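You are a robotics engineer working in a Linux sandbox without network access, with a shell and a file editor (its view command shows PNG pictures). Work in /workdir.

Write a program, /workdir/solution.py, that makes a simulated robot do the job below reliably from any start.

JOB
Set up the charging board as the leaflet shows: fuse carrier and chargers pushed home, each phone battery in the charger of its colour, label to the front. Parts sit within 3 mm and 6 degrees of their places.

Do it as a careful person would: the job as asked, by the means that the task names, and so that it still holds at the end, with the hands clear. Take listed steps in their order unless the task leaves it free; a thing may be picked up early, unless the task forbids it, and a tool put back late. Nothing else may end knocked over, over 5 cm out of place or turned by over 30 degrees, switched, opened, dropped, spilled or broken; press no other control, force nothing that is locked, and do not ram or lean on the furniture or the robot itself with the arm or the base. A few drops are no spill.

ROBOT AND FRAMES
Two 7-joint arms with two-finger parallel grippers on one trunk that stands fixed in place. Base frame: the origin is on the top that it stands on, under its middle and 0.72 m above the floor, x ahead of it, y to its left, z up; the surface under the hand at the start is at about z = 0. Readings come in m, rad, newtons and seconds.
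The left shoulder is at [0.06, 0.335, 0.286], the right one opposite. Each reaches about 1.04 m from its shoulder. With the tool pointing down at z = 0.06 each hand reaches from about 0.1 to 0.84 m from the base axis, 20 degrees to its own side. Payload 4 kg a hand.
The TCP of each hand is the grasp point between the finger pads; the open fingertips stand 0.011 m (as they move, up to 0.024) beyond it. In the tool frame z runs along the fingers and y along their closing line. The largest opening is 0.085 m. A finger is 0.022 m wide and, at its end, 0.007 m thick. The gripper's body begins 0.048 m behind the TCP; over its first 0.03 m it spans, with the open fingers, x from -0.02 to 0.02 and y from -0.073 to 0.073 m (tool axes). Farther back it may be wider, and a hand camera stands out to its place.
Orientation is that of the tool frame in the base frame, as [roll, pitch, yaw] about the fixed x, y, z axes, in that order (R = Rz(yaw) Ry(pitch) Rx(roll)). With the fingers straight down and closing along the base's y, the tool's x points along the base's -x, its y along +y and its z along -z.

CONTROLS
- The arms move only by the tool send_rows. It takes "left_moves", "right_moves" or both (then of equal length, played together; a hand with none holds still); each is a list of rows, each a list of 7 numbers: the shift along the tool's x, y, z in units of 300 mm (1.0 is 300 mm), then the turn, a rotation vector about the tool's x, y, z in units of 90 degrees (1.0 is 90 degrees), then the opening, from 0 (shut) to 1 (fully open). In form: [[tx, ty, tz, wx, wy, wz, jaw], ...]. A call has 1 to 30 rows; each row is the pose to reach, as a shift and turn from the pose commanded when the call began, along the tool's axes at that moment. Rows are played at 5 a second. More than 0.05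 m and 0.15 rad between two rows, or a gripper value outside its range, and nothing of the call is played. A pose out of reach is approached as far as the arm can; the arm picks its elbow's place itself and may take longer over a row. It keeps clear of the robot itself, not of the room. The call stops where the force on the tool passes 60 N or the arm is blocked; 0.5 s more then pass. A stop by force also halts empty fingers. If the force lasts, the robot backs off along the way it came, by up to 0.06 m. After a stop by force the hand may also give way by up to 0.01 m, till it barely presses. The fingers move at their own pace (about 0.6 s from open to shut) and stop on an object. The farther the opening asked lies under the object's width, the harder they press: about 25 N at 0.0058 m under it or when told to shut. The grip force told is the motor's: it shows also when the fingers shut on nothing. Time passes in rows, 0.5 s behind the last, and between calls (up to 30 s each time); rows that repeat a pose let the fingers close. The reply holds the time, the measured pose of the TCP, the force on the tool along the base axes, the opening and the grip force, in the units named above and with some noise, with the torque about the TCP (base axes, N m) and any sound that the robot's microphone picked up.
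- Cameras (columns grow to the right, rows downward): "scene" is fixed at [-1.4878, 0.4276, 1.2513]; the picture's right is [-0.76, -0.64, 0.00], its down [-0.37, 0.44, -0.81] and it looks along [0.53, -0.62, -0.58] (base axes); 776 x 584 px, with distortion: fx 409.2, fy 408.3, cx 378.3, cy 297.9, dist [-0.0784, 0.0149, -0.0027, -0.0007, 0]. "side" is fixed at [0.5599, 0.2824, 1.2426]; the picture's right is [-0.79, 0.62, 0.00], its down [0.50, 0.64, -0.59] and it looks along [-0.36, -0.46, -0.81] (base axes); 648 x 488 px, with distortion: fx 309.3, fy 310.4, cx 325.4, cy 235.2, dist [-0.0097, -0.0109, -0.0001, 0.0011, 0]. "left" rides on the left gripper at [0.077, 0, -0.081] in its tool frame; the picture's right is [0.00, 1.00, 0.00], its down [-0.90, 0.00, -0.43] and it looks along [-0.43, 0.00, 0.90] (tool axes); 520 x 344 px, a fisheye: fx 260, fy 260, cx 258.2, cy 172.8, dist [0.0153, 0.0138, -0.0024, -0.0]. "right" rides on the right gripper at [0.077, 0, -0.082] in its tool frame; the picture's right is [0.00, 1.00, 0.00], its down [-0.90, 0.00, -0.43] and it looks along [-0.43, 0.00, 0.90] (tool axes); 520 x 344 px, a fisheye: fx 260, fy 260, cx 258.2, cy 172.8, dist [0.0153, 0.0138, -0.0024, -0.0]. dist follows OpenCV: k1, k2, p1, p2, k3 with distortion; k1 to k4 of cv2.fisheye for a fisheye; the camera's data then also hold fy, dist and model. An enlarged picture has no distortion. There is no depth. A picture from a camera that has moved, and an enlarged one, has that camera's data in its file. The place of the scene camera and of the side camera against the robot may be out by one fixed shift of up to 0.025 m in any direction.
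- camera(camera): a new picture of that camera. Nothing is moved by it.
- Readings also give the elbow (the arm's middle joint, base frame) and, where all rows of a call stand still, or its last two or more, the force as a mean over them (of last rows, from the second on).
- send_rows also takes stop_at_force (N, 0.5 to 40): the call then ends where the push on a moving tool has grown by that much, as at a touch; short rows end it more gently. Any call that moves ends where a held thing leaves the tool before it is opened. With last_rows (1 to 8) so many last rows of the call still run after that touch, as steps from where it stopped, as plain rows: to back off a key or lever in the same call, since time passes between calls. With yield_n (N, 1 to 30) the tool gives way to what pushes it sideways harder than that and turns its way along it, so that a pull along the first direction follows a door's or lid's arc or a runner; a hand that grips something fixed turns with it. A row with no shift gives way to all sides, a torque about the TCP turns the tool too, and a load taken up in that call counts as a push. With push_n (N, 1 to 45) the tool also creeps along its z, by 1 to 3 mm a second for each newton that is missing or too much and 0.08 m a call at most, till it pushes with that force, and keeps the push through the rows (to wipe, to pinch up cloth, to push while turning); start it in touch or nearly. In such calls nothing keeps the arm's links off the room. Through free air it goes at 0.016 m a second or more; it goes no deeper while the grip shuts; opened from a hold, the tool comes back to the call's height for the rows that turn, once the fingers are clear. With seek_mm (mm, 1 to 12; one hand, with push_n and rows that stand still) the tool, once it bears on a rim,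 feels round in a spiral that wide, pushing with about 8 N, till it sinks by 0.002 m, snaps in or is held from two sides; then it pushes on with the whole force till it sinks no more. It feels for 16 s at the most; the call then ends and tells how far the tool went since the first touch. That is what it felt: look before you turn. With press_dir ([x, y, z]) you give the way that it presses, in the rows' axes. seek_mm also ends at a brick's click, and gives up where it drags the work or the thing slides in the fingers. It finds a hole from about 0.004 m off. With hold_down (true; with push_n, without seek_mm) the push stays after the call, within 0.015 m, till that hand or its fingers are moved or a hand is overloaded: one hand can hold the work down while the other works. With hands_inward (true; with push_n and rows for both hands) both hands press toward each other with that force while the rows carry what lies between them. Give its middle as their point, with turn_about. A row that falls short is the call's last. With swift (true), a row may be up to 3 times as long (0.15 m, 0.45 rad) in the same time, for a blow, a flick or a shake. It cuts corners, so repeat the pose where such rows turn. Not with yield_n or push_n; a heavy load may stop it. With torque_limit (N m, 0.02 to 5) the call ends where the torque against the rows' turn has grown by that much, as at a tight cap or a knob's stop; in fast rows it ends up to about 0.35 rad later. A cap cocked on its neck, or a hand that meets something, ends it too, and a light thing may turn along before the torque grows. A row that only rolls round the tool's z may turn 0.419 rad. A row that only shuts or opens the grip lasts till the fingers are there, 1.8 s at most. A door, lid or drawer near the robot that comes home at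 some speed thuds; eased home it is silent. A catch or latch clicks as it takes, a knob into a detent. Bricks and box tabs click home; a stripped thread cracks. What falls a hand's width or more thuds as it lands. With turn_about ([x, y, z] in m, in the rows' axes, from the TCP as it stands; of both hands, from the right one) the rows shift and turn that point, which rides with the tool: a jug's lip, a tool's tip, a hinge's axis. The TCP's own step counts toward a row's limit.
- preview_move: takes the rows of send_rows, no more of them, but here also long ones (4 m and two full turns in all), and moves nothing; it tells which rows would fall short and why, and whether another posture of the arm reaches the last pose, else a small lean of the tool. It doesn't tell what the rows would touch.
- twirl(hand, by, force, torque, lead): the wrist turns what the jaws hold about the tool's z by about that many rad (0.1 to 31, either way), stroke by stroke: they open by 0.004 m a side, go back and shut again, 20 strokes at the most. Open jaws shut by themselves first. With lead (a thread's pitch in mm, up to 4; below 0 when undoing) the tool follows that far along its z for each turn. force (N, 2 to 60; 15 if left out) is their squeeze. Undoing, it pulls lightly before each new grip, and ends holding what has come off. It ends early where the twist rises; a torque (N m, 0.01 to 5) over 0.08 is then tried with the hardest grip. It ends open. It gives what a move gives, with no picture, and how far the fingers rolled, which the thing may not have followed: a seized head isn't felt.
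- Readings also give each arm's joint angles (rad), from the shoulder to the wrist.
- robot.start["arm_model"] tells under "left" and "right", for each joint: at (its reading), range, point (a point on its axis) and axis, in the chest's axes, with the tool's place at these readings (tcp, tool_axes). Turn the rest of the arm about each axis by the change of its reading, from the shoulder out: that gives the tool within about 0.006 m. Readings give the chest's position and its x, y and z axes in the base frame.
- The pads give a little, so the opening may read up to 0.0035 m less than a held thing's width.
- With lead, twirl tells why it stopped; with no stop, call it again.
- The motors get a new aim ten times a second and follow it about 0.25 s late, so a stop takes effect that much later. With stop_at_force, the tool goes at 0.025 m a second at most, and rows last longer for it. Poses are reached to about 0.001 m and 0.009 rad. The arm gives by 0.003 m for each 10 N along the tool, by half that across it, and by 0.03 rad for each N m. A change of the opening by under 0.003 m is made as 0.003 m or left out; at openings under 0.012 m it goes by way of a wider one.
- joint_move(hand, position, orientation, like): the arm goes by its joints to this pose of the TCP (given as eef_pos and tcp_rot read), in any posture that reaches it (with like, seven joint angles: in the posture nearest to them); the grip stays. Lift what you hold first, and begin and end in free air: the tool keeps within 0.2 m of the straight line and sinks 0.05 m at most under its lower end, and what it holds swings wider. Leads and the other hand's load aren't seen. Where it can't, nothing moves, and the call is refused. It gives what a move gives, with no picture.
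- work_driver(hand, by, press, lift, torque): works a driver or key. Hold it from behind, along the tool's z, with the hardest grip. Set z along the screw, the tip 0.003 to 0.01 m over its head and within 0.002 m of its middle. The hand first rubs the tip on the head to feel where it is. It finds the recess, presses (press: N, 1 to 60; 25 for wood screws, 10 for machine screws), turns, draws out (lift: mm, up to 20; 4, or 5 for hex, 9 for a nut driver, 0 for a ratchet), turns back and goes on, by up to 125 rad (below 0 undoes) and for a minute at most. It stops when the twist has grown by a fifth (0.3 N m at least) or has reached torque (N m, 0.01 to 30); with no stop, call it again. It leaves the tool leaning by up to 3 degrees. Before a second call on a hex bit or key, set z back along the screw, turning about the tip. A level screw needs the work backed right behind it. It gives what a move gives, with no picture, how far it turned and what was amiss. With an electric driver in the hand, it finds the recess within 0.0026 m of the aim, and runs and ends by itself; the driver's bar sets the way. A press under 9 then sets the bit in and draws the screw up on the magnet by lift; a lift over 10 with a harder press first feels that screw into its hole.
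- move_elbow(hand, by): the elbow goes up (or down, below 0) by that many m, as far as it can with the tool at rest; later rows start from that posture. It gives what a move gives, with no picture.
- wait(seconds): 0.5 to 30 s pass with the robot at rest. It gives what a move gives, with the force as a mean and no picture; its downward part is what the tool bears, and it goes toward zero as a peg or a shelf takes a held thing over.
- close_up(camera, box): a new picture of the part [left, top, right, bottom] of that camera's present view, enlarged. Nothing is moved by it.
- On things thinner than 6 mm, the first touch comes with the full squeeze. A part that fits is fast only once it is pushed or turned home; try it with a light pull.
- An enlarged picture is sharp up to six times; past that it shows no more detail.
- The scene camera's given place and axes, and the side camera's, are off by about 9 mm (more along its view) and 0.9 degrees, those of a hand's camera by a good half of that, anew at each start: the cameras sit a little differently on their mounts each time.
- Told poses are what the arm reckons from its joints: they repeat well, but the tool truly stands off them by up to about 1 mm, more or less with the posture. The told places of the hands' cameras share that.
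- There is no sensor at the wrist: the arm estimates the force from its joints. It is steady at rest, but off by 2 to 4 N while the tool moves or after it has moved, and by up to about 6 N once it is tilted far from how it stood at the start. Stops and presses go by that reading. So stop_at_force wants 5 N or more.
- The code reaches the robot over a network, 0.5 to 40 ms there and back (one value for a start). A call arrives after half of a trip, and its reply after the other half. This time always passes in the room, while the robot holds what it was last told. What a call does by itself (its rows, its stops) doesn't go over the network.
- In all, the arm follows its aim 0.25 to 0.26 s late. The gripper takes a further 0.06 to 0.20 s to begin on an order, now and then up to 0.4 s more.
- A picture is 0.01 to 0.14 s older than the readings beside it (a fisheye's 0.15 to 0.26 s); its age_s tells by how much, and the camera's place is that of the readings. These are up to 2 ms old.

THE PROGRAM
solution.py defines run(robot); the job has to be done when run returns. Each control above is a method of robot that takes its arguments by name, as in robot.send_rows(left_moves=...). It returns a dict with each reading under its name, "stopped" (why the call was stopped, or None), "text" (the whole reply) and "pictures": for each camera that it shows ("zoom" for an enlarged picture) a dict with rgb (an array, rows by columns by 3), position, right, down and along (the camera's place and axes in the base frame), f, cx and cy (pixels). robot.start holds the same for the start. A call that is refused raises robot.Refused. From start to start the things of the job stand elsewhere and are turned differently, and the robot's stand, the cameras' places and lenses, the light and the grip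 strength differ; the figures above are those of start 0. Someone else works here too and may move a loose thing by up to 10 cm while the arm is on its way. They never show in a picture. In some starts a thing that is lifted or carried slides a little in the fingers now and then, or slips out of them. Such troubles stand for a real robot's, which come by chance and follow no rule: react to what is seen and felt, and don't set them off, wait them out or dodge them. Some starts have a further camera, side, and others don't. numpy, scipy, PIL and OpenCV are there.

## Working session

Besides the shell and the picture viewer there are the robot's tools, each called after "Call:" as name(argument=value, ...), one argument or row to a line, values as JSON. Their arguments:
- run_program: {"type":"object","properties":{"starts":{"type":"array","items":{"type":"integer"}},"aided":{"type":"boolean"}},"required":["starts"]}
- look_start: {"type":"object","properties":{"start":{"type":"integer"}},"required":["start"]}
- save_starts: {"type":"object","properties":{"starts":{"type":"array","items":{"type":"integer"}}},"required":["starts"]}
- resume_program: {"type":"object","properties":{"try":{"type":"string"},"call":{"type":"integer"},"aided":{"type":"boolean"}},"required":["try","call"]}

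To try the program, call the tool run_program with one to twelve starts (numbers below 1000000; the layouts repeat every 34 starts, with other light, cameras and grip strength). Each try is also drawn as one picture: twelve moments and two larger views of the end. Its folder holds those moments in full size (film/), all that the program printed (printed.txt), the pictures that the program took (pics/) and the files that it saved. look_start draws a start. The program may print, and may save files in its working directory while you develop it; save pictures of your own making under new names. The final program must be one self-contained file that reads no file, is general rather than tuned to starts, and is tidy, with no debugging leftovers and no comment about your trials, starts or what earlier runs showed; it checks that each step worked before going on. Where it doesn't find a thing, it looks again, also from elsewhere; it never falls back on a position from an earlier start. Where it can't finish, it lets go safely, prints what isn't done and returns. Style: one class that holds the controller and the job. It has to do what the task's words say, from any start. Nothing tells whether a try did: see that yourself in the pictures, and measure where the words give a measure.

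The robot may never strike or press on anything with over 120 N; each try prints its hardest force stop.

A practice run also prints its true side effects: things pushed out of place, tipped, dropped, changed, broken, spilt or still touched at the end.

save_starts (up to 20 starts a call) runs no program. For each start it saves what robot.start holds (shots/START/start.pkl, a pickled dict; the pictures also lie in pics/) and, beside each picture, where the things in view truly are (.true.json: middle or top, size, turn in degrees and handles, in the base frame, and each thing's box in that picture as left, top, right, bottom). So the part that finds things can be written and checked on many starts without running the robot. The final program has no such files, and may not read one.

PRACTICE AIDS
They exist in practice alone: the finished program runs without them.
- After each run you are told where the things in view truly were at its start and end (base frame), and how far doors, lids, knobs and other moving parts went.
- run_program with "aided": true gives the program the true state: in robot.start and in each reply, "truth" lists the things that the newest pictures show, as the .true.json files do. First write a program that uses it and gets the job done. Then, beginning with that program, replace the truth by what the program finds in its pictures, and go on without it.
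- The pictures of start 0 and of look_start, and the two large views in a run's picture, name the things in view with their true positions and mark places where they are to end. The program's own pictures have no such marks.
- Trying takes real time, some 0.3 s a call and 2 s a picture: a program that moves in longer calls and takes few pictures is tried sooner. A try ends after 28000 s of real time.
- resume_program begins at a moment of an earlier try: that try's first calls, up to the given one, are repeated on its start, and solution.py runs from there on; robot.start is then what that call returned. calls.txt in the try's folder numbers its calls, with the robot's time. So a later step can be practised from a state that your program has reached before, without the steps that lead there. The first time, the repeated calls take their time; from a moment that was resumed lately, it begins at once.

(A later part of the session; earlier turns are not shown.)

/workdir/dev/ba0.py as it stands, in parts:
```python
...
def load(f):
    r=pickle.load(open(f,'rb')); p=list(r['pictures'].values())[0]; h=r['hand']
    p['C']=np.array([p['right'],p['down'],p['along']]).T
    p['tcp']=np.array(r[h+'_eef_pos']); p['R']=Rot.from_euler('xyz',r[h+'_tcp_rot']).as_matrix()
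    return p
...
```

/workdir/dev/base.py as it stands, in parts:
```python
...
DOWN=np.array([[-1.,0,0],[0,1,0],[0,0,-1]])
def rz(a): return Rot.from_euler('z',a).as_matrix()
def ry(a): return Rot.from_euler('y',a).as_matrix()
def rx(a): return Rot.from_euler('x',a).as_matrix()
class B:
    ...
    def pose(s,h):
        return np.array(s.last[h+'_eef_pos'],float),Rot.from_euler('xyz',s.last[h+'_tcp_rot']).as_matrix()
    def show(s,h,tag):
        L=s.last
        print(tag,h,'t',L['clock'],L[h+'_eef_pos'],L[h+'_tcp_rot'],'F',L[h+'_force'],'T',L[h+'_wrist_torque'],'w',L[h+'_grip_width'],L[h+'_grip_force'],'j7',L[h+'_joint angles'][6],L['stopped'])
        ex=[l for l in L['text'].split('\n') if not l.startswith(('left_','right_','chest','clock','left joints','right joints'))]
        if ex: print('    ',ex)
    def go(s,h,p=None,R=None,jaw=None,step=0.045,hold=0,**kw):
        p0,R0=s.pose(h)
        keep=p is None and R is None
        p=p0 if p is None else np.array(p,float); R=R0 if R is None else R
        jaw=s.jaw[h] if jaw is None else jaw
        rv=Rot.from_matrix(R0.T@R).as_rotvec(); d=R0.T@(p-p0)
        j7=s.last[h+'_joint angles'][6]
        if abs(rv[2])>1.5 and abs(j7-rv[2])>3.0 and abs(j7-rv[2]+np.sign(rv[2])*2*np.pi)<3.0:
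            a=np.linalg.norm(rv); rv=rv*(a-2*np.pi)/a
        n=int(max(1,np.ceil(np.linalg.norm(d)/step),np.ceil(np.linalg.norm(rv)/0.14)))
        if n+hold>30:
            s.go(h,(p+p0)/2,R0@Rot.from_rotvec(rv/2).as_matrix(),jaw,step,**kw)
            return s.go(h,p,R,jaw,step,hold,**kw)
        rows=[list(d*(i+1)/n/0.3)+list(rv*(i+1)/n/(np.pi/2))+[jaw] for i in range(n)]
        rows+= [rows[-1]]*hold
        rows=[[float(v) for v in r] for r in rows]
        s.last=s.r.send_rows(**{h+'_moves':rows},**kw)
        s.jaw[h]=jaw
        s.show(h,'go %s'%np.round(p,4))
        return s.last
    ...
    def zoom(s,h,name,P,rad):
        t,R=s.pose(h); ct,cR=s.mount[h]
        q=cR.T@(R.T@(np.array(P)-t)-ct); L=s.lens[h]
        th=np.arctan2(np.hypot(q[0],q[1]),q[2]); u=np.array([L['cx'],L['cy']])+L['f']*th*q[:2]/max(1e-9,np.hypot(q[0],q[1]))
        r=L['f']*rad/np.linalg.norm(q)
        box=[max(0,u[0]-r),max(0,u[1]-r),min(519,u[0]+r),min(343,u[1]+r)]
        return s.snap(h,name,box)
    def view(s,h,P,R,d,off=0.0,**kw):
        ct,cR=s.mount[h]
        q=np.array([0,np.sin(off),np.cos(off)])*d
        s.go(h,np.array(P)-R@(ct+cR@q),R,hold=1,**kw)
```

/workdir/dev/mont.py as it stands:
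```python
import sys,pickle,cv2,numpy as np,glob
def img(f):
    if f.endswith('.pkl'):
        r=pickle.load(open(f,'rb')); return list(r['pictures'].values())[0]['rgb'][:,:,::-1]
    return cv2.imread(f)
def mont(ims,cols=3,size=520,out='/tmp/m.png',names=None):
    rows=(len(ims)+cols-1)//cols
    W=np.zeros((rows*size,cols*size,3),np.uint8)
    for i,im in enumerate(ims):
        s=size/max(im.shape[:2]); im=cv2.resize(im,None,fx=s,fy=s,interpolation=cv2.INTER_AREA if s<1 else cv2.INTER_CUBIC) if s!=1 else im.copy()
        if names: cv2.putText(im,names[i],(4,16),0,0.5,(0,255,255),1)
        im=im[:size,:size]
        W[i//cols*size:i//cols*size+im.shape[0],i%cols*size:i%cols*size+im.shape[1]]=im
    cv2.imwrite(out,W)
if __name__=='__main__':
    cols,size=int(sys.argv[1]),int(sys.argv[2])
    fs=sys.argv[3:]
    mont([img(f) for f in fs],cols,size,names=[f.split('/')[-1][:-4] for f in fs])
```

View /tmp/m.png

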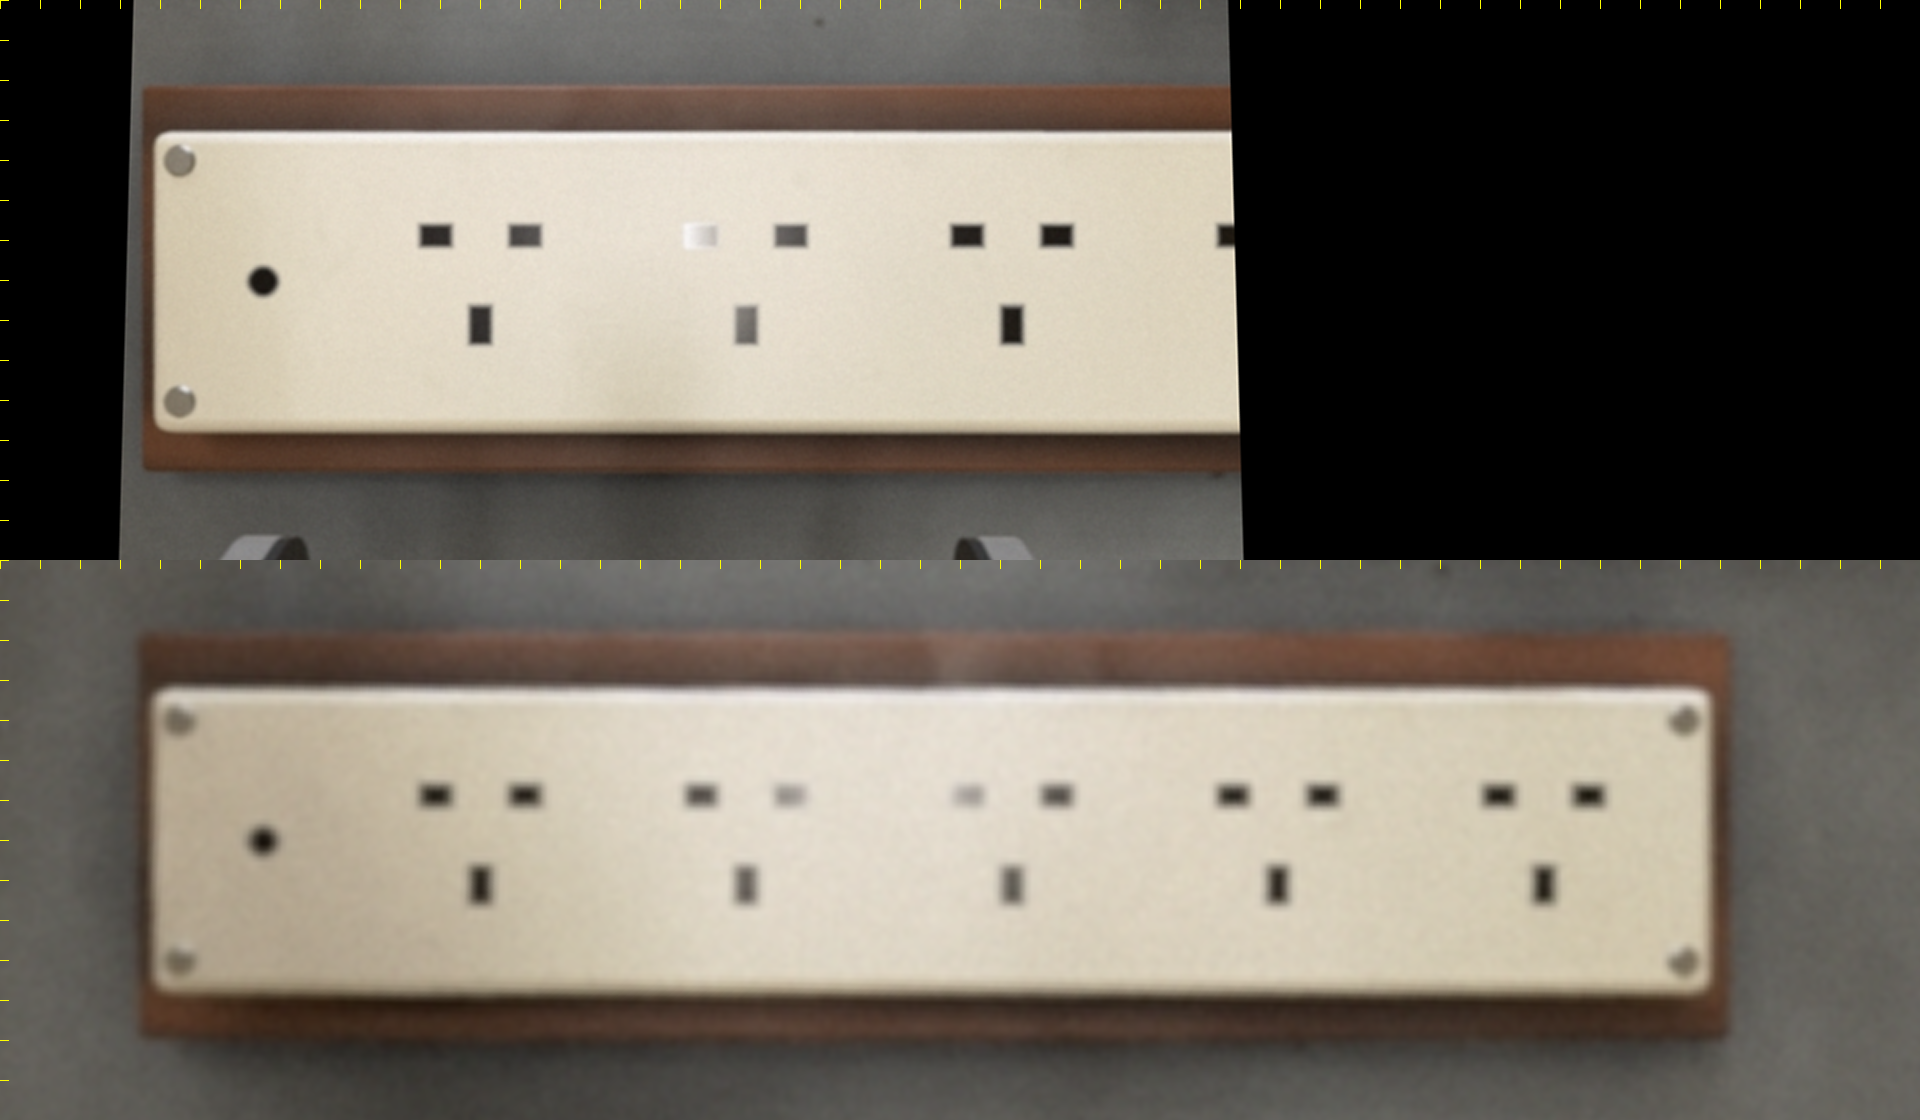

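```bash
cd /workdir; python3 - <<'E'
s=open('dev/base.py').read()
s=s.replace("""        j7=s.last[h+'_joint angles'][6]
        if abs(rv[2])>1.5 and abs(j7-rv[2])>3.0 and abs(j7-rv[2]+np.sign(rv[2])*2*np.pi)<3.0:
""","""        j7=s.last[h+'_joint angles'][6]*(1 if h=='right' else -1)
        if abs(rv[2])>1.5 and abs(j7-rv[2])>3.0 and abs(j7-rv[2]+np.sign(rv[2])*2*np.pi)<3.0:
""")
s=s.replace("""        keep=p is None and R is None
""","")
s+='''    def rel(s,h,d=(0,0,0),jaw=None,n=1,hold=0,tag='rel',**kw):
        p0,R0=s.pose(h); d=R0.T@np.array(d,float); jaw=s.jaw[h] if jaw is None else jaw
        rows=[[float(v) for v in list(d*(i+1)/n/0.3)+[0,0,0,jaw]] for i in range(n)]
        rows+=[rows[-1]]*hold
        s.last=s.r.send_rows(**{h+'_moves':rows},**kw); s.jaw[h]=jaw
        s.show(h,tag+' %s'%kw)
        return s.last
    def truth(s,name):
        r=s.r.camera(camera='side')
        for t in r['truth']:
            if name in t['name']: print('   TRUTH',t['name'],t['centre'],t['yaw'],t['tilt'],t['foot_top_z'])
'''
open('dev/base.py','w').write(s)
E
cat dev/base.py > solution.py; cat >> solution.py <<'E'
def run(robot):
    b=B(robot)
    print(type(robot.start['truth']), str(robot.start['truth'])[:300])
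    h='left'
    b.go(h,[0.46,0.05,0.12],DOWN)
    for i in range(3):
        b.zoom(h,'settle%d'%i,[0.46,0.05,0.06],0.05); b.last=robot.wait(seconds=0.5); b.show(h,'wait')
    for d in [0.001,0.001,-0.001,-0.001,0.0005,0.0005,-0.0005,-0.0005,-0.0005]:
        b.rel(h,[d,0,0],tag='dx %s'%d)
    for i in range(3): b.go(h,[0.46,0.05,0.12],DOWN)
    b.go(h,[0.322,0.055,0.13],DOWN,jaw=0.7)
    b.go(h,[0.322,0.055,0.13],DOWN)
    b.go(h,[0.322,0.055,0.062],DOWN,step=0.02)
    b.go(h,[0.322,0.055,0.062],DOWN)
    b.zoom(h,'pre',[0.322,0.055,0.062],0.045)
    b.rel(h,jaw=0)
    b.zoom(h,'grip',[0.322,0.055,0.062],0.045)
    b.go(h,[0.322,0.055,0.25],DOWN)
    b.go(h,[0.36,0.05,0.25],rx(-0.8)@DOWN)
    b.zoom(h,'held',b.pose(h)[0],0.045)
    P=np.array([0.36,0.035,0.235])
    b.go('right',[0.36,-0.25,0.2],rz(-1.57-0)@DOWN@rz(0))
    b.go('right',[0.36,-0.25,0.2],rz(-4.71+0.0)@ry(-0.0)@DOWN)
    for k,(yaw,pit) in enumerate([(1.57,-1.3),(1.2,-1.3),(2.0,-1.3),(1.57,-0.9)]):
        b.view('right',P,rz(yaw)@ry(pit)@DOWN,0.2,0.1)
        b.zoom('right','under%d'%k,P,0.05)
    b.go('right',[0.36,-0.25,0.2],rz(-4.71)@DOWN)
    b.go(h,[0.46,0.056,0.16],DOWN)
    b.go(h,[0.46,0.056,0.115],DOWN)
    b.go(h,[0.46,0.056,0.115],DOWN)
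    b.zoom(h,'hover',[0.46,0.056,0.09],0.07)
    b.rel(h,[0,0,-0.034],n=6,stop_at_force=8)
    b.truth('yellow charger')
    b.rel(h,push_n=25,seek_mm=4)
    b.truth('yellow charger')
    b.rel(h,push_n=35,hold=5)
    b.zoom(h,'home',[0.46,0.056,0.08],0.07)
    b.rel(h,jaw=0.66)
    b.rel(h,[0,0,0.08],n=3)
    b.truth('yellow charger')
    b.zoom(h,'home2',[0.46,0.056,0.08],0.07)
E
```

```text
(no output)
```

Call:
run_program(
  starts=[20],
  aided=true,
)

```text
start 20: the program crashed; ended at 46 s after 46 calls; force stops 0; side effects: cb charger yellow is still touched; picture: runs/008_start20/film.png
truly, at the start (base frame, m): red phone battery middle [0.322, -0.351, 0.039], turned -90.0 degrees; yellow phone battery middle [0.322, -0.195, 0.039], turned -90.0 degrees; green phone battery middle [0.322, -0.403, 0.039], turned -90.0 degrees; blue phone battery middle [0.322, -0.247, 0.039], turned -90.0 degrees; orange phone battery middle [0.322, -0.299, 0.039], turned -90.0 degrees; fuse carrier middle [0.44, -0.36, 0.03], turned -90.0 degrees; red charger middle [0.322, 0.195, 0.044], turned -90.0 degrees; yellow charger middle [0.322, 0.055, 0.044], turned -90.0 degrees; green charger middle [0.322, 0.335, 0.044], turned -90.0 degrees; blue charger middle [0.322, 0.125, 0.044], turned -90.0 degrees; orange charger middle [0.322, 0.265, 0.044], turned -90.0 degrees; charging strip middle [0.458, -0.03, 0.037], turned -90.0 degrees; grey work mat middle [0.38, -0.03, 0.019], turned -90.0 degrees; charging leaflet middle [0.675, -0.03, 0.133], turned -90.0 degrees; glue tube middle [0.63, 0.25, 0.042], turned -90.0 degrees; paste jar middle [0.63, 0.34, 0.036], turned -90.0 degrees
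truly, at the end (base frame, m): red phone battery middle [0.322, -0.351, 0.038], turned -90.0 degrees; yellow phone battery middle [0.322, -0.195, 0.038], turned -90.0 degrees; green phone battery middle [0.322, -0.403, 0.038], turned -90.0 degrees; blue phone battery middle [0.322, -0.247, 0.038], turned -90.0 degrees; orange phone battery middle [0.322, -0.299, 0.038], turned -90.0 degrees; fuse carrier middle [0.44, -0.36, 0.03], turned -90.0 degrees; red charger middle [0.322, 0.195, 0.044], turned -90.0 degrees; yellow charger middle [0.459, 0.056, 0.076], turned -90.0 degrees; green charger middle [0.322, 0.335, 0.044], turned -90.0 degrees; blue charger middle [0.322, 0.125, 0.044], turned -90.0 degrees; orange charger middle [0.322, 0.265, 0.044], turned -90.0 degrees; charging strip middle [0.457, -0.03, 0.037], turned -90.0 degrees; grey work mat middle [0.38, -0.03, 0.019], turned -90.0 degrees; charging leaflet middle [0.675, -0.03, 0.133], turned -90.0 degrees; glue tube middle [0.63, 0.25, 0.042], turned -90.0 degrees; flux bottle middle [0.735, 0.227, 0.047], turned -90.0 degrees
332] right t 33.8 [0.3594, -0.0588, 0.2337] [3.14, 1.297, -1.571] F [-2.9, 1.6, 0.6] T [0.0, -0.07, -0.11] w 0.0852 0.0 j7 -0.246 None
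go [ 0.3262 -0.0524  0.2332] right t 35.1 [0.3441, -0.0564, 0.2335] [3.13, 1.299, -1.749] F [-1.8, 3.6, -1.1] T [0.17, 0.19, -0.15] w 0.0852 0.1 j7 0.112 None
     ['right hand out of reach, approached as far as the arm can: row 2 (row 2: joint 4 at its end (1 is at the shoulder); short by 0.007 m and 0.07 rad)']
go [ 0.3992 -0.0501  0.2332] right t 37.1 [0.399, -0.0498, 0.2332] [-3.133, 1.299, -1.134] F [-4.1, 2.5, 0.1] T [-0.07, -0.14, -0.08] w 0.0852 0.1 j7 -0.782 None
go [ 0.3601 -0.052   0.2698] right t 38.9 [0.3597, -0.0528, 0.2703] [-3.136, 0.899, -1.571] F [-1.2, 0.8, -1.8] T [0.2, -0.03, 0.0] w 0.0852 0.0 j7 -1.009 None
go [ 0.36 -0.25  0.2 ] right t 40.9 [0.3622, -0.2494, 0.1995] [3.136, 0.01, -1.564] F [-1.0, 2.5, -0.9] T [-0.24, -0.3, -0.05] w 0.0852 0.0 j7 -1.909 None
go [0.46  0.056 0.16 ] left t 42.6 [0.4601, 0.0565, 0.1602] [3.138, 0.002, -3.14] F [-0.3, 0.3, 0.0] T [-0.02, 0.0, 0.14] w 0.046 39.7 j7 2.236 None
go [0.46  0.056 0.115] left t 43.6 [0.4596, 0.0558, 0.1141] [3.138, -0.002, 3.135] F [-0.2, 1.5, -0.4] T [-0.12, 0.14, 0.08] w 0.046 39.8 j7 2.21 None
go [0.46  0.056 0.115] left t 44.3 [0.4599, 0.0561, 0.1155] [-3.136, 0.004, -3.14] F [-0.1, 1.6, -0.7] T [-0.18, 0.09, 0.05] w 0.046 39.5 j7 2.203 None
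rel {'stop_at_force': 8} left t 46.1 [0.4602, 0.0561, 0.0943] [-3.141, -0.004, -3.138] F [2.1, 0.4, -4.9] T [-0.03, -0.2, 0.04] w 0.046 39.8 j7 2.187 stopped in row 5 (left hand): the force on the tool changed by as much as was asked; the commanded pose now lies on the row's line, as far along as the tool got
     ["stopped in row 5 (left hand): the force on the tool changed by as much as was asked; the commanded pose now lies on the row's line, as far along as the tool got"]
Traceback (most recent call last):
  File "solution.py", line 105, in run
    b.truth('yellow charger')
    ~~~~~~~^^^^^^^^^^^^^^^^^^
  File "solution.py", line 70, in truth
    r=s.r.camera(camera='side')
Refused: no such camera
```

```bash
cd /workdir/runs/008_start20; cut -c1-220 printed.txt | head -36; python3 ../../dev/mont.py 3 520 pre.pkl grip.pkl held.pkl under*.pkl hover.pkl settle0.pkl; tail -5 calls.txt
python3 - <<'E'
import sys; sys.path.insert(0,'/workdir/dev')
from ba0 import *
for i in range(3):
    p=load(f'settle{i}.pkl')
    g=cv2.cvtColor(p['rgb'],cv2.COLOR_RGB2GRAY).astype(np.float32)
    if i==0: g0=g; p0=p
    print(p['position'],p['along'],p['right'],p['f'],p['cx'],p['cy'],cv2.phaseCorrelate(g0,g))
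E
```

```text
<class 'list'> [{'name': 'red phone battery', 'centre': [0.322, -0.351, 0.039], 'size': [0.034, 0.006, 0.053], 'yaw': -90.0, 'tilt': 0, 'foot_top_z': [0.012, 0.065]}, {'name': 'yellow phone battery', 'centre': [0.322, -0
go [0.46 0.05 0.12] left t 1.5 [0.4596, 0.05, 0.12] [3.14, 0.002, 3.138] F [-0.2, 1.0, -0.6] T [-0.08, 0.1, 0.07] w 0.0852 0.0 j7 2.222 None
wait left t 2.6 [0.4598, 0.05, 0.1205] [-3.141, 0.002, 3.138] F [-0.4, 1.1, -0.6] T [-0.1, 0.08, 0.05] w 0.0852 0.1 j7 2.224 None
wait left t 3.7 [0.4598, 0.05, 0.1204] [3.14, 0.002, 3.138] F [-0.4, 1.0, -0.6] T [-0.09, 0.07, 0.05] w 0.0852 0.0 j7 2.224 None
wait left t 4.7 [0.4598, 0.0501, 0.1204] [3.14, 0.002, 3.138] F [-0.4, 1.1, -0.6] T [-0.1, 0.07, 0.05] w 0.0852 0.1 j7 2.224 None
dx 0.001 {} left t 5.5 [0.4614, 0.0497, 0.1205] [-3.141, 0.002, 3.14] F [-0.5, 1.5, -0.7] T [-0.26, 0.04, 0.09] w 0.0852 0.1 j7 2.224 None
dx 0.001 {} left t 6.2 [0.4622, 0.0504, 0.1203] [-3.141, 0.002, 3.14] F [-0.9, 1.1, -0.7] T [-0.3, -0.09, 0.13] w 0.0852 0.1 j7 2.227 None
dx -0.001 {} left t 6.9 [0.4611, 0.0499, 0.1201] [3.14, 0.002, 3.138] F [-0.7, 1.1, -0.8] T [-0.28, -0.05, 0.09] w 0.0852 0.1 j7 2.224 None
dx -0.001 {} left t 7.7 [0.4597, 0.0501, 0.1204] [3.14, 0.002, 3.138] F [-0.1, 0.9, -0.9] T [-0.18, 0.04, 0.09] w 0.0852 0.0 j7 2.222 None
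dx 0.0005 {} left t 8.4 [0.4598, 0.0501, 0.1203] [-3.141, 0.002, 3.138] F [0.0, 0.9, -0.8] T [-0.17, 0.05, 0.09] w 0.0852 0.2 j7 2.222 None
dx 0.0005 {} left t 9.2 [0.4607, 0.0507, 0.1203] [-3.141, 0.002, 3.14] F [-0.3, 1.0, -0.6] T [-0.2, 0.06, 0.04] w 0.0852 0.1 j7 2.225 None
dx -0.0005 {} left t 9.9 [0.4606, 0.0506, 0.1202] [3.14, 0.002, 3.138] F [-0.2, 1.1, -0.7] T [-0.21, 0.08, 0.04] w 0.0852 0.0 j7 2.224 None
dx -0.0005 {} left t 10.6 [0.4597, 0.0501, 0.1201] [3.14, 0.002, 3.138] F [0.1, 1.0, -0.7] T [-0.08, 0.12, 0.08] w 0.0852 0.0 j7 2.222 None
dx -0.0005 {} left t 11.4 [0.4598, 0.0502, 0.1202] [-3.141, 0.002, 3.138] F [0.1, 0.9, -1.0] T [-0.05, 0.12, 0.07] w 0.0852 0.0 j7 2.222 None
go [0.46 0.05 0.12] left t 12.1 [0.4598, 0.0502, 0.12] [3.14, 0.001, -3.136] F [-0.4, 0.9, -0.6] T [-0.05, 0.09, 0.09] w 0.0852 0.1 j7 2.215 None
go [0.46 0.05 0.12] left t 12.8 [0.4599, 0.05, 0.1202] [-3.138, -0.005, 3.138] F [0.1, 0.8, 0.3] T [-0.05, 0.16, -0.05] w 0.0852 0.0 j7 2.231 None
go [0.46 0.05 0.12] left t 13.6 [0.4598, 0.0502, 0.12] [3.14, 0.002, 3.138] F [0.3, 1.3, 0.3] T [-0.1, 0.19, -0.02] w 0.0852 0.1 j7 2.222 None
go [0.322 0.055 0.13 ] left t 15.1 [0.3218, 0.0541, 0.1298] [3.141, 0.004, -3.134] F [0.5, 1.8, -1.2] T [-0.2, 0.12, 0.02] w 0.0592 0.0 j7 2.002 None
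go [0.322 0.055 0.13 ] left t 15.8 [0.3219, 0.0549, 0.1296] [-3.138, -0.005, 3.138] F [-0.1, 1.0, -0.7] T [-0.03, 0.15, 0.03] w 0.0592 0.0 j7 2.026 None
go [0.322 0.055 0.062] left t 17.1 [0.3219, 0.0555, 0.0622] [3.138, -0.001, 3.14] F [-2.5, 0.2, 0.1] T [0.12, -0.27, 0.06] w 0.0592 0.0 j7 1.911 None
go [0.322 0.055 0.062] left t 17.9 [0.3222, 0.0552, 0.0622] [3.14, 0.0, 3.14] F [-2.3, -0.1, 0.3] T [0.16, -0.26, 0.02] w 0.0592 0.1 j7 1.911 None
rel {} left t 19.6 [0.3229, 0.0545, 0.0622] [3.14, 0.0, 3.14] F [-2.0, 0.4, 0.1] T [0.06, -0.12, 0.05] w 0.046 39.7 j7 1.911 None
go [0.322 0.055 0.25 ] left t 21.2 [0.3215, 0.0555, 0.25] [3.14, 0.002, 3.141] F [0.9, 0.0, -1.5] T [-0.03, 0.16, -0.17] w 0.046 39.5 j7 2.15 None
go [0.36 0.05 0.25] left t 23.0 [0.36, 0.05, 0.2502] [-2.342, 0.0, -3.135] F [-1.8, 1.3, 1.5] T [0.2, -0.03, 0.41] w 0.046 40.0 j7 3.056 None
go [ 0.36 -0.25  0.2 ] right t 25.9 [0.3599, -0.2493, 0.1999] [-3.138, 0.0, 1.574] F [-0.3, 1.8, -0.9] T [-0.22, -0.17, -0.03] w 0.0852 0.1 j7 1.065 None
go [ 0.36 -0.25  0.2 ] right t 31.1 [0.3605, -0.25, 0.1996] [-3.137, 0.003, -1.574] F [-0.5, 1.6, 0.2] T [-0.13, -0.09, -0.04] w 0.0852 0.0 j7 -1.887 None
go [ 0.3601 -0.0587  0.2332] right t 33.8 [0.3594, -0.0588, 0.2337] [3.14, 1.297, -1.571] F [-2.9, 1.6, 0.6] T [0.0, -0.07, -0.11] w 0.0852 0.0 j7 -0.246 None
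go [ 0.3262 -0.0524  0.2332] right t 35.1 [0.3441, -0.0564, 0.2335] [3.13, 1.299, -1.749] F [-1.8, 3.6, -1.1] T [0.17, 0.19, -0.15] w 0.0852 0.1 j7 0.112 None
     ['right hand out of reach, approached as far as the arm can: row 2 (row 2: joint 4 at its end (1 is at the shoulder); short by 0.007 m and 0.07 rad)']
go [ 0.3992 -0.0501  0.2332] right t 37.1 [0.399, -0.0498, 0.2332] [-3.133, 1.299, -1.134] F [-4.1, 2.5, 0.1] T [-0.07, -0.14, -0.08] w 0.0852 0.1 j7 -0.782 None
go [ 0.3601 -0.052   0.2698] right t 38.9 [0.3597, -0.0528, 0.2703] [-3.136, 0.899, -1.571] F [-1.2, 0.8, -1.8] T [0.2, -0.03, 0.0] w 0.0852 0.0 j7 -1.009 None
go [ 0.36 -0.25  0.2 ] right t 40.9 [0.3622, -0.2494, 0.1995] [3.136, 0.01, -1.564] F [-1.0, 2.5, -0.9] T [-0.24, -0.3, -0.05] w 0.0852 0.0 j7 -1.909 None
go [0.46  0.056 0.16 ] left t 42.6 [0.4601, 0.0565, 0.1602] [3.138, 0.002, -3.14] F [-0.3, 0.3, 0.0] T [-0.02, 0.0, 0.14] w 0.046 39.7 j7 2.236 None
go [0.46  0.056 0.115] left t 43.6 [0.4596, 0.0558, 0.1141] [3.138, -0.002, 3.135] F [-0.2, 1.5, -0.4] T [-0.12, 0.14, 0.08] w 0.046 39.8 j7 2.21 None
go [0.46  0.056 0.115] left t 44.3 [0.4599, 0.0561, 0.1155] [-3.136, 0.004, -3.14] F [-0.1, 1.6, -0.7] T [-0.18, 0.09, 0.05] w 0.046 39.5 j7 2.203 None
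rel {'stop_at_force': 8} left t 46.1 [0.4602, 0.0561, 0.0943] [-3.141, -0.004, -3.138] F [2.1, 0.4, -4.9] T [-0.03, -0.2, 0.04] w 0.046 39.8 j7 2.187 stopped in row 5 (left hand): the force on the tool changed by as much
41 42.6 s send_rows
42 43.6 s send_rows
43 44.3 s send_rows
44 44.3 s close_up
45 46.1 s send_rows
[0.383  0.0501 0.201 ] [ 0.4309 -0.0002 -0.9024] [0.0037 1.     0.0014] 772.6 260.0 211.6 ((-5.684341886080802e-14, 0.0), 1.0000000000002707)
[0.383  0.0503 0.2013] [ 0.4317 -0.0012 -0.902 ] [0.0035 1.     0.0002] 774.3 259.0 213.6 ((0.8029024480464955, -1.1093821228405432), 0.882479897121016)
[0.383  0.0503 0.2012] [ 0.4315 -0.0012 -0.9021] [0.0035 1.     0.0003] 773.7 260.0 213.4 ((1.564975452688543, -0.7574862406899001), 0.9851680840386284)
```

View /tmp/m.png

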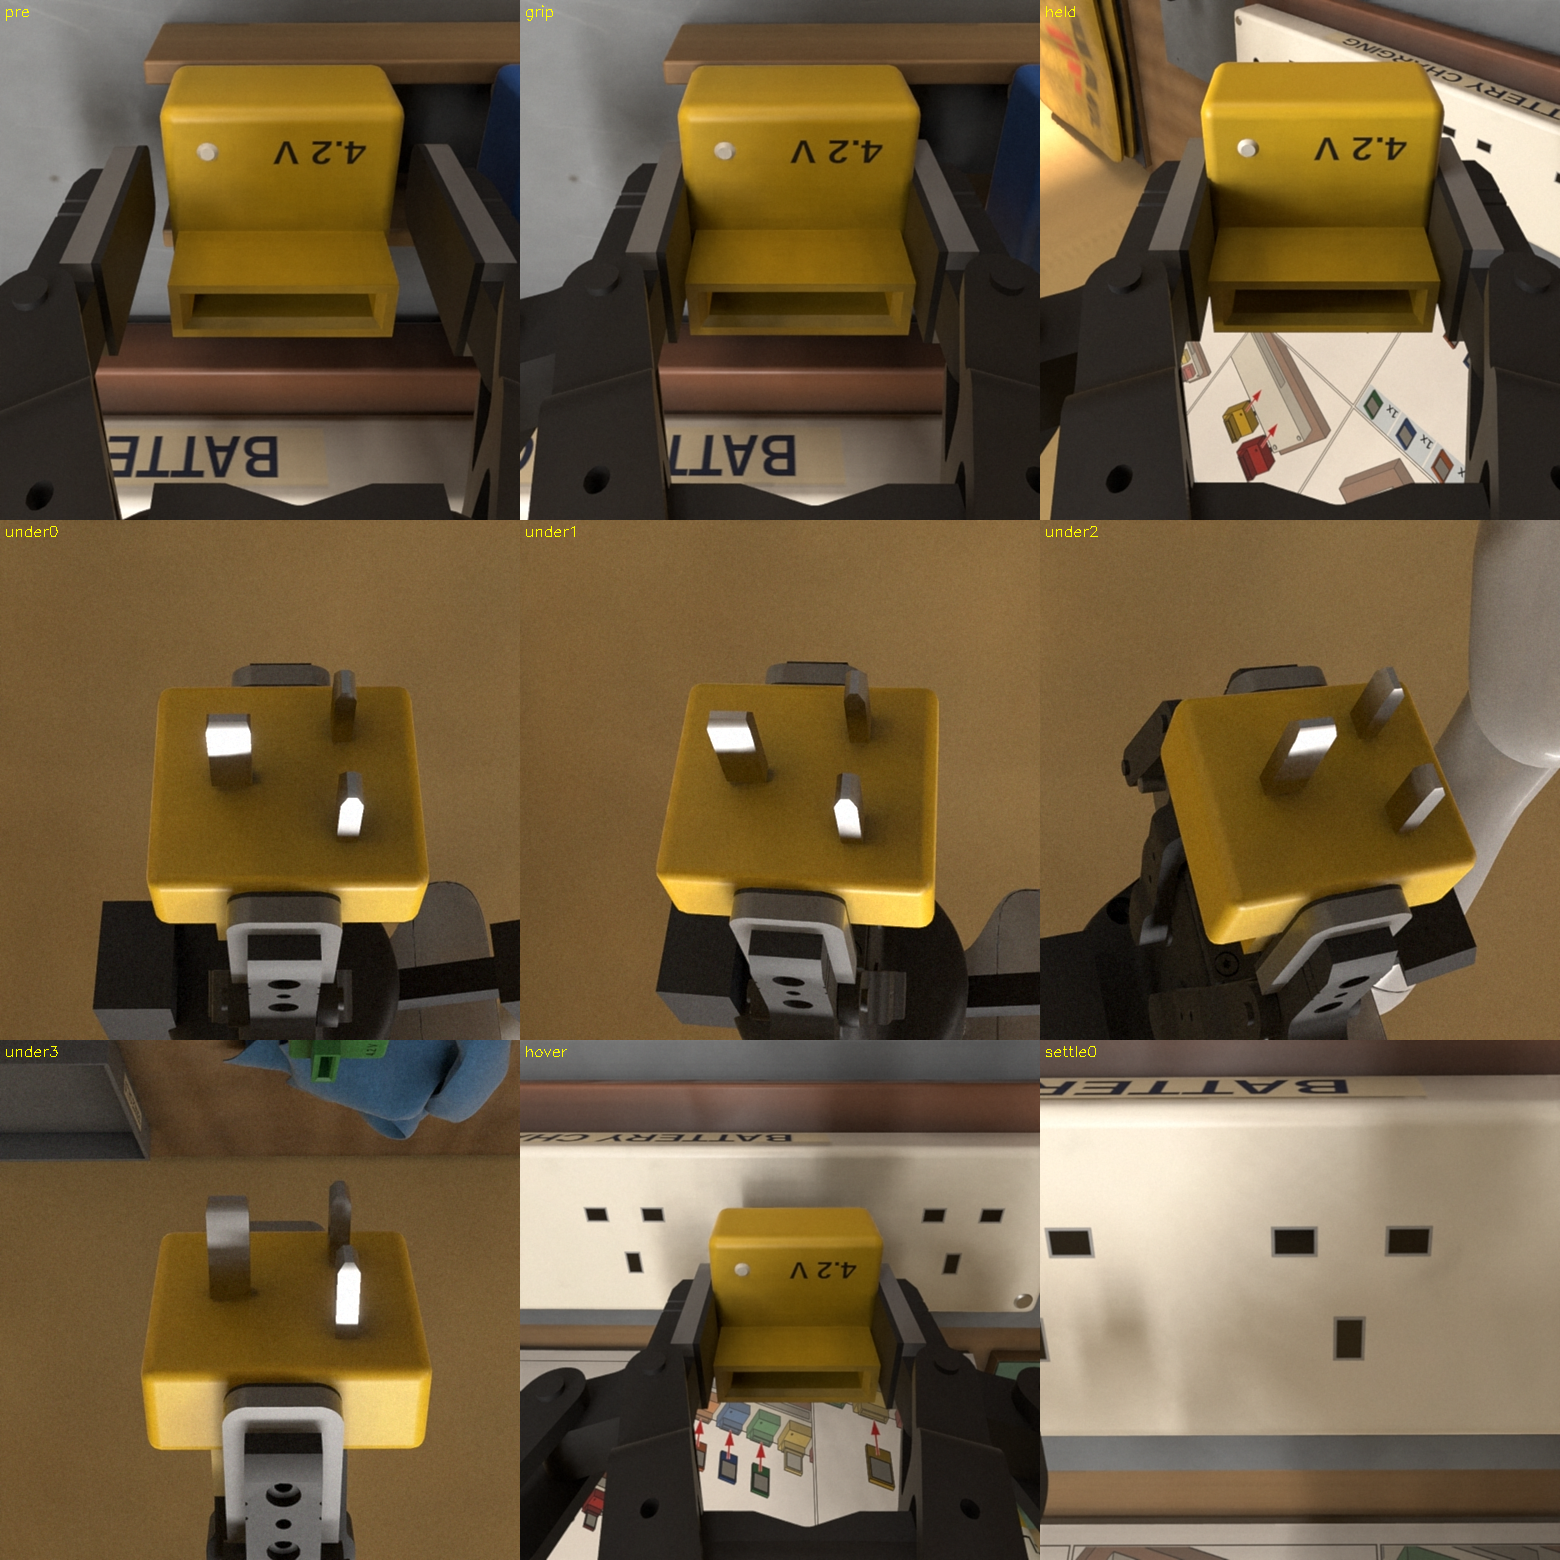

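```bash
cd /workdir; sed -i "s/camera(camera='side')/camera(camera='scene')/" dev/base.py
cat dev/base.py > solution.py; cat >> solution.py <<'E'
def run(robot):
    b=B(robot)
    h='left'; b.jaw[h]=0
    b.truth('yellow charger')
    for f in (10,15,20,25,30,35):
        b.rel(h,push_n=f,hold=5)
    b.truth('yellow charger')
    b.zoom(h,'home',[0.46,0.056,0.08],0.07)
    b.rel(h,[0,0,0.005],n=5,hold=2,stop_at_force=6)
    b.rel(h,push_n=30,hold=5)
    b.rel(h,jaw=0.66)
    b.rel(h,[0,0,0.08],n=3)
    b.truth('yellow charger')
    b.zoom(h,'home2',[0.46,0.056,0.08],0.07)
    b.go(h,[0.35,0.25,0.25],DOWN)
    h='right'
    b.go(h,[0.44,-0.36,0.12],rz(-1.57)@DOWN,jaw=0.5)
    b.go(h,[0.44,-0.36,0.12],DOWN)
    b.go(h,[0.44,-0.36,0.058],DOWN,step=0.02)
    b.go(h,[0.44,-0.36,0.058],DOWN)
    b.zoom(h,'fpre',[0.44,-0.36,0.035],0.03)
    b.rel(h,jaw=0)
    b.rel(h,[0,0,0.03],n=5)
    b.go(h,[0.46,-0.196,0.14],DOWN)
    b.zoom(h,'fheld',b.pose(h)[0]-[0,0,0.025],0.03)
    b.go(h,[0.46,-0.196,0.108],DOWN)
    b.go(h,[0.46,-0.196,0.108],DOWN)
    b.zoom(h,'fhover',b.pose(h)[0]-[0,0,0.035],0.03)
    b.rel(h,[0,0,-0.024],n=6,stop_at_force=8)
    b.truth('fuse')
    b.rel(h,push_n=25,seek_mm=4)
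    b.truth('fuse')
    b.rel(h,push_n=30,hold=5)
    b.rel(h,jaw=0.4)
    b.rel(h,[0,0,0.05],n=3)
    b.truth('fuse')
    b.zoom(h,'fhome',[0.46,-0.196,0.07],0.03)
    b.go(h,[0.322,-0.195,0.14],DOWN,jaw=0.55)
    b.go(h,[0.322,-0.195,0.067],DOWN,step=0.02)
    b.go(h,[0.322,-0.195,0.067],DOWN)
    b.rel(h,jaw=0)
    b.rel(h,[0,0,0.03],n=5)
    b.go(h,[0.322,-0.195,0.18],DOWN)
    b.go(h,[0.471,0.056,0.18],DOWN)
    b.zoom(h,'bheld',b.pose(h)[0]-[0,0,0.025],0.04)
    b.go(h,[0.471,0.056,0.158],DOWN)
    b.go(h,[0.471,0.056,0.158],DOWN)
    b.zoom(h,'bhover',b.pose(h)[0]-[0,0,0.04],0.045)
    b.rel(h,[0,0,-0.034],n=6,stop_at_force=8)
    b.truth('yellow')
    b.rel(h,push_n=15,seek_mm=4)
    b.truth('yellow')
    b.rel(h,push_n=25,hold=5)
    b.rel(h,jaw=0.55)
    b.rel(h,[0,0,0.06],n=3)
    b.truth('yellow')
    b.zoom(h,'bhome',[0.46,0.056,0.1],0.05)
E
```

```text
(no output)
```

Call:
resume_program(
  try="runs/008_start20",
  call=45,
  aided=true,
)

```text
start 20: the program ran to its end; ended at 113 s after 59 calls; force stops 0; side effects: none; picture: runs/009_start20/film.png
truly, at the start (base frame, m): red phone battery middle [0.322, -0.351, 0.039], turned -90.0 degrees; yellow phone battery middle [0.322, -0.195, 0.039], turned -90.0 degrees; green phone battery middle [0.322, -0.403, 0.039], turned -90.0 degrees; blue phone battery middle [0.322, -0.247, 0.039], turned -90.0 degrees; orange phone battery middle [0.322, -0.299, 0.039], turned -90.0 degrees; fuse carrier middle [0.44, -0.36, 0.03], turned -90.0 degrees; red charger middle [0.322, 0.195, 0.044], turned -90.0 degrees; yellow charger middle [0.322, 0.055, 0.044], turned -90.0 degrees; green charger middle [0.322, 0.335, 0.044], turned -90.0 degrees; blue charger middle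 [0.322, 0.125, 0.044], turned -90.0 degrees; orange charger middle [0.322, 0.265, 0.044], turned -90.0 degrees; charging strip middle [0.458, -0.03, 0.037], turned -90.0 degrees; grey work mat middle [0.38, -0.03, 0.019], turned -90.0 degrees; charging leaflet middle [0.675, -0.03, 0.133], turned -90.0 degrees; glue tube middle [0.63, 0.25, 0.042], turned -90.0 degrees; paste jar middle [0.63, 0.34, 0.036], turned -90.0 degrees
truly, at the end (base frame, m): red phone battery middle [0.322, -0.351, 0.039], turned -90.0 degrees; yellow phone battery middle [0.467, 0.056, 0.111], turned -90.0 degrees; green phone battery middle [0.322, -0.403, 0.039], turned -90.0 degrees; blue phone battery middle [0.322, -0.247, 0.039], turned -91.0 degrees; orange phone battery middle [0.322, -0.299, 0.039], turned -90.0 degrees; fuse carrier middle [0.46, -0.196, 0.061], turned -90.0 degrees; red charger middle [0.322, 0.195, 0.044], turned -90.0 degrees; yellow charger middle [0.459, 0.056, 0.069], turned -90.0 degrees; green charger middle [0.322, 0.335, 0.044], turned -90.0 degrees; blue charger middle [0.322, 0.125, 0.044], turned -90.0 degrees; orange charger middle [0.322, 0.265, 0.044], turned -90.0 degrees; charging strip middle [0.458, -0.03, 0.037], turned -90.0 degrees; grey work mat middle [0.38, -0.03, 0.019], turned -90.0 degrees; charging leaflet middle [0.675, -0.03, 0.133], turned -90.0 degrees; glue tube middle [0.63, 0.25, 0.042], turned -90.0 degrees; blue cloth middle [0.273, 0.469, 0.021], its own corners [[0.346, 0.557, 0.001], [0.238, 0.537, 0.001], [0.216, 0.378, 0.001], [0.391, 0.474, 0.015]], 22% lying open
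 T [-0.24, -0.5, -0.19] w 0.034 39.1 j7 1.597 None
go [ 0.322 -0.195  0.18 ] right t 97.8 [0.3218, -0.1948, 0.1797] [-3.138, -0.002, 3.136] F [-1.3, 0.3, 0.6] T [-0.06, -0.22, -0.07] w 0.034 40.0 j7 1.78 None
go [0.471 0.056 0.18 ] right t 99.9 [0.4714, 0.0561, 0.1808] [3.14, 0.002, -3.14] F [-2.2, 2.1, 0.1] T [-0.24, -0.45, -0.06] w 0.034 40.1 j7 1.836 None
go [0.471 0.056 0.158] right t 100.7 [0.47, 0.056, 0.1579] [3.14, 0.0, -3.14] F [-2.6, 0.9, -1.4] T [-0.08, -0.47, -0.09] w 0.034 39.7 j7 1.815 None
go [0.471 0.056 0.158] right t 101.4 [0.4714, 0.0564, 0.1579] [3.14, 0.0, -3.14] F [-3.7, 0.3, -1.0] T [-0.05, -0.66, -0.14] w 0.034 39.7 j7 1.819 None
rel {'stop_at_force': 8} right t 102.5 [0.4718, 0.0566, 0.1538] [3.138, 0.0, 3.141] F [-1.2, -0.1, 0.7] T [-0.12, -0.33, -0.21] w 0.034 39.9 j7 1.817 stopped in row 3 (right hand): the force on the tool changed by as much as was asked; the commanded pose now lies on the row's line, as far along as the tool got
     ["stopped in row 3 (right hand): the force on the tool changed by as much as was asked; the commanded pose now lies on the row's line, as far along as the tool got"]
   TRUTH yellow phone battery [0.471, 0.056, 0.125] -90.0 0 [0.098, 0.151]
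   TRUTH yellow charger [0.459, 0.056, 0.069] -90.0 0 [0.039, 0.098]
rel {'push_n': 15, 'seek_mm': 4} right t 108.2 [0.4684, 0.0565, 0.1399] [3.138, -0.005, -3.138] F [-2.1, 1.0, 0.6] T [-0.07, -0.25, -0.28] w 0.034 39.6 j7 1.81 stopped in row 1 (right hand): it sank and bears again, or is held from two sides; the commanded pose is now the measured one
     ['the right tool went since the first touch: [-0.0032, 0.0002, -0.0139]', 'stopped in row 1 (right hand): it sank and bears again, or is held from two sides; the commanded pose is now the measured one']
   TRUTH yellow phone battery [0.468, 0.056, 0.111] -90.0 1 [0.084, 0.137]
   TRUTH yellow charger [0.459, 0.056, 0.069] -90.0 0 [0.039, 0.098]
rel {'push_n': 25} right t 110.0 [0.4686, 0.0567, 0.1393] [3.14, -0.001, -3.136] F [-5.9, -4.9, 24.4] T [-0.33, -0.05, -0.22] w 0.034 40.0 j7 1.81 None
rel {} right t 111.8 [0.4682, 0.0565, 0.1398] [3.138, -0.005, -3.138] F [-1.6, 0.6, -1.9] T [0.11, -0.18, -0.3] w 0.0468 0.1 j7 1.812 None
rel {} right t 113.1 [0.468, 0.0569, 0.1847] [3.138, -0.005, -3.138] F [-0.8, 1.3, 0.1] T [-0.17, -0.27, -0.07] w 0.0468 0.1 j7 1.85 None
   TRUTH yellow phone battery [0.467, 0.056, 0.111] -90.0 0 [0.084, 0.137]
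   TRUTH yellow charger [0.459, 0.056, 0.069] -90.0 0 [0.039, 0.098]
```

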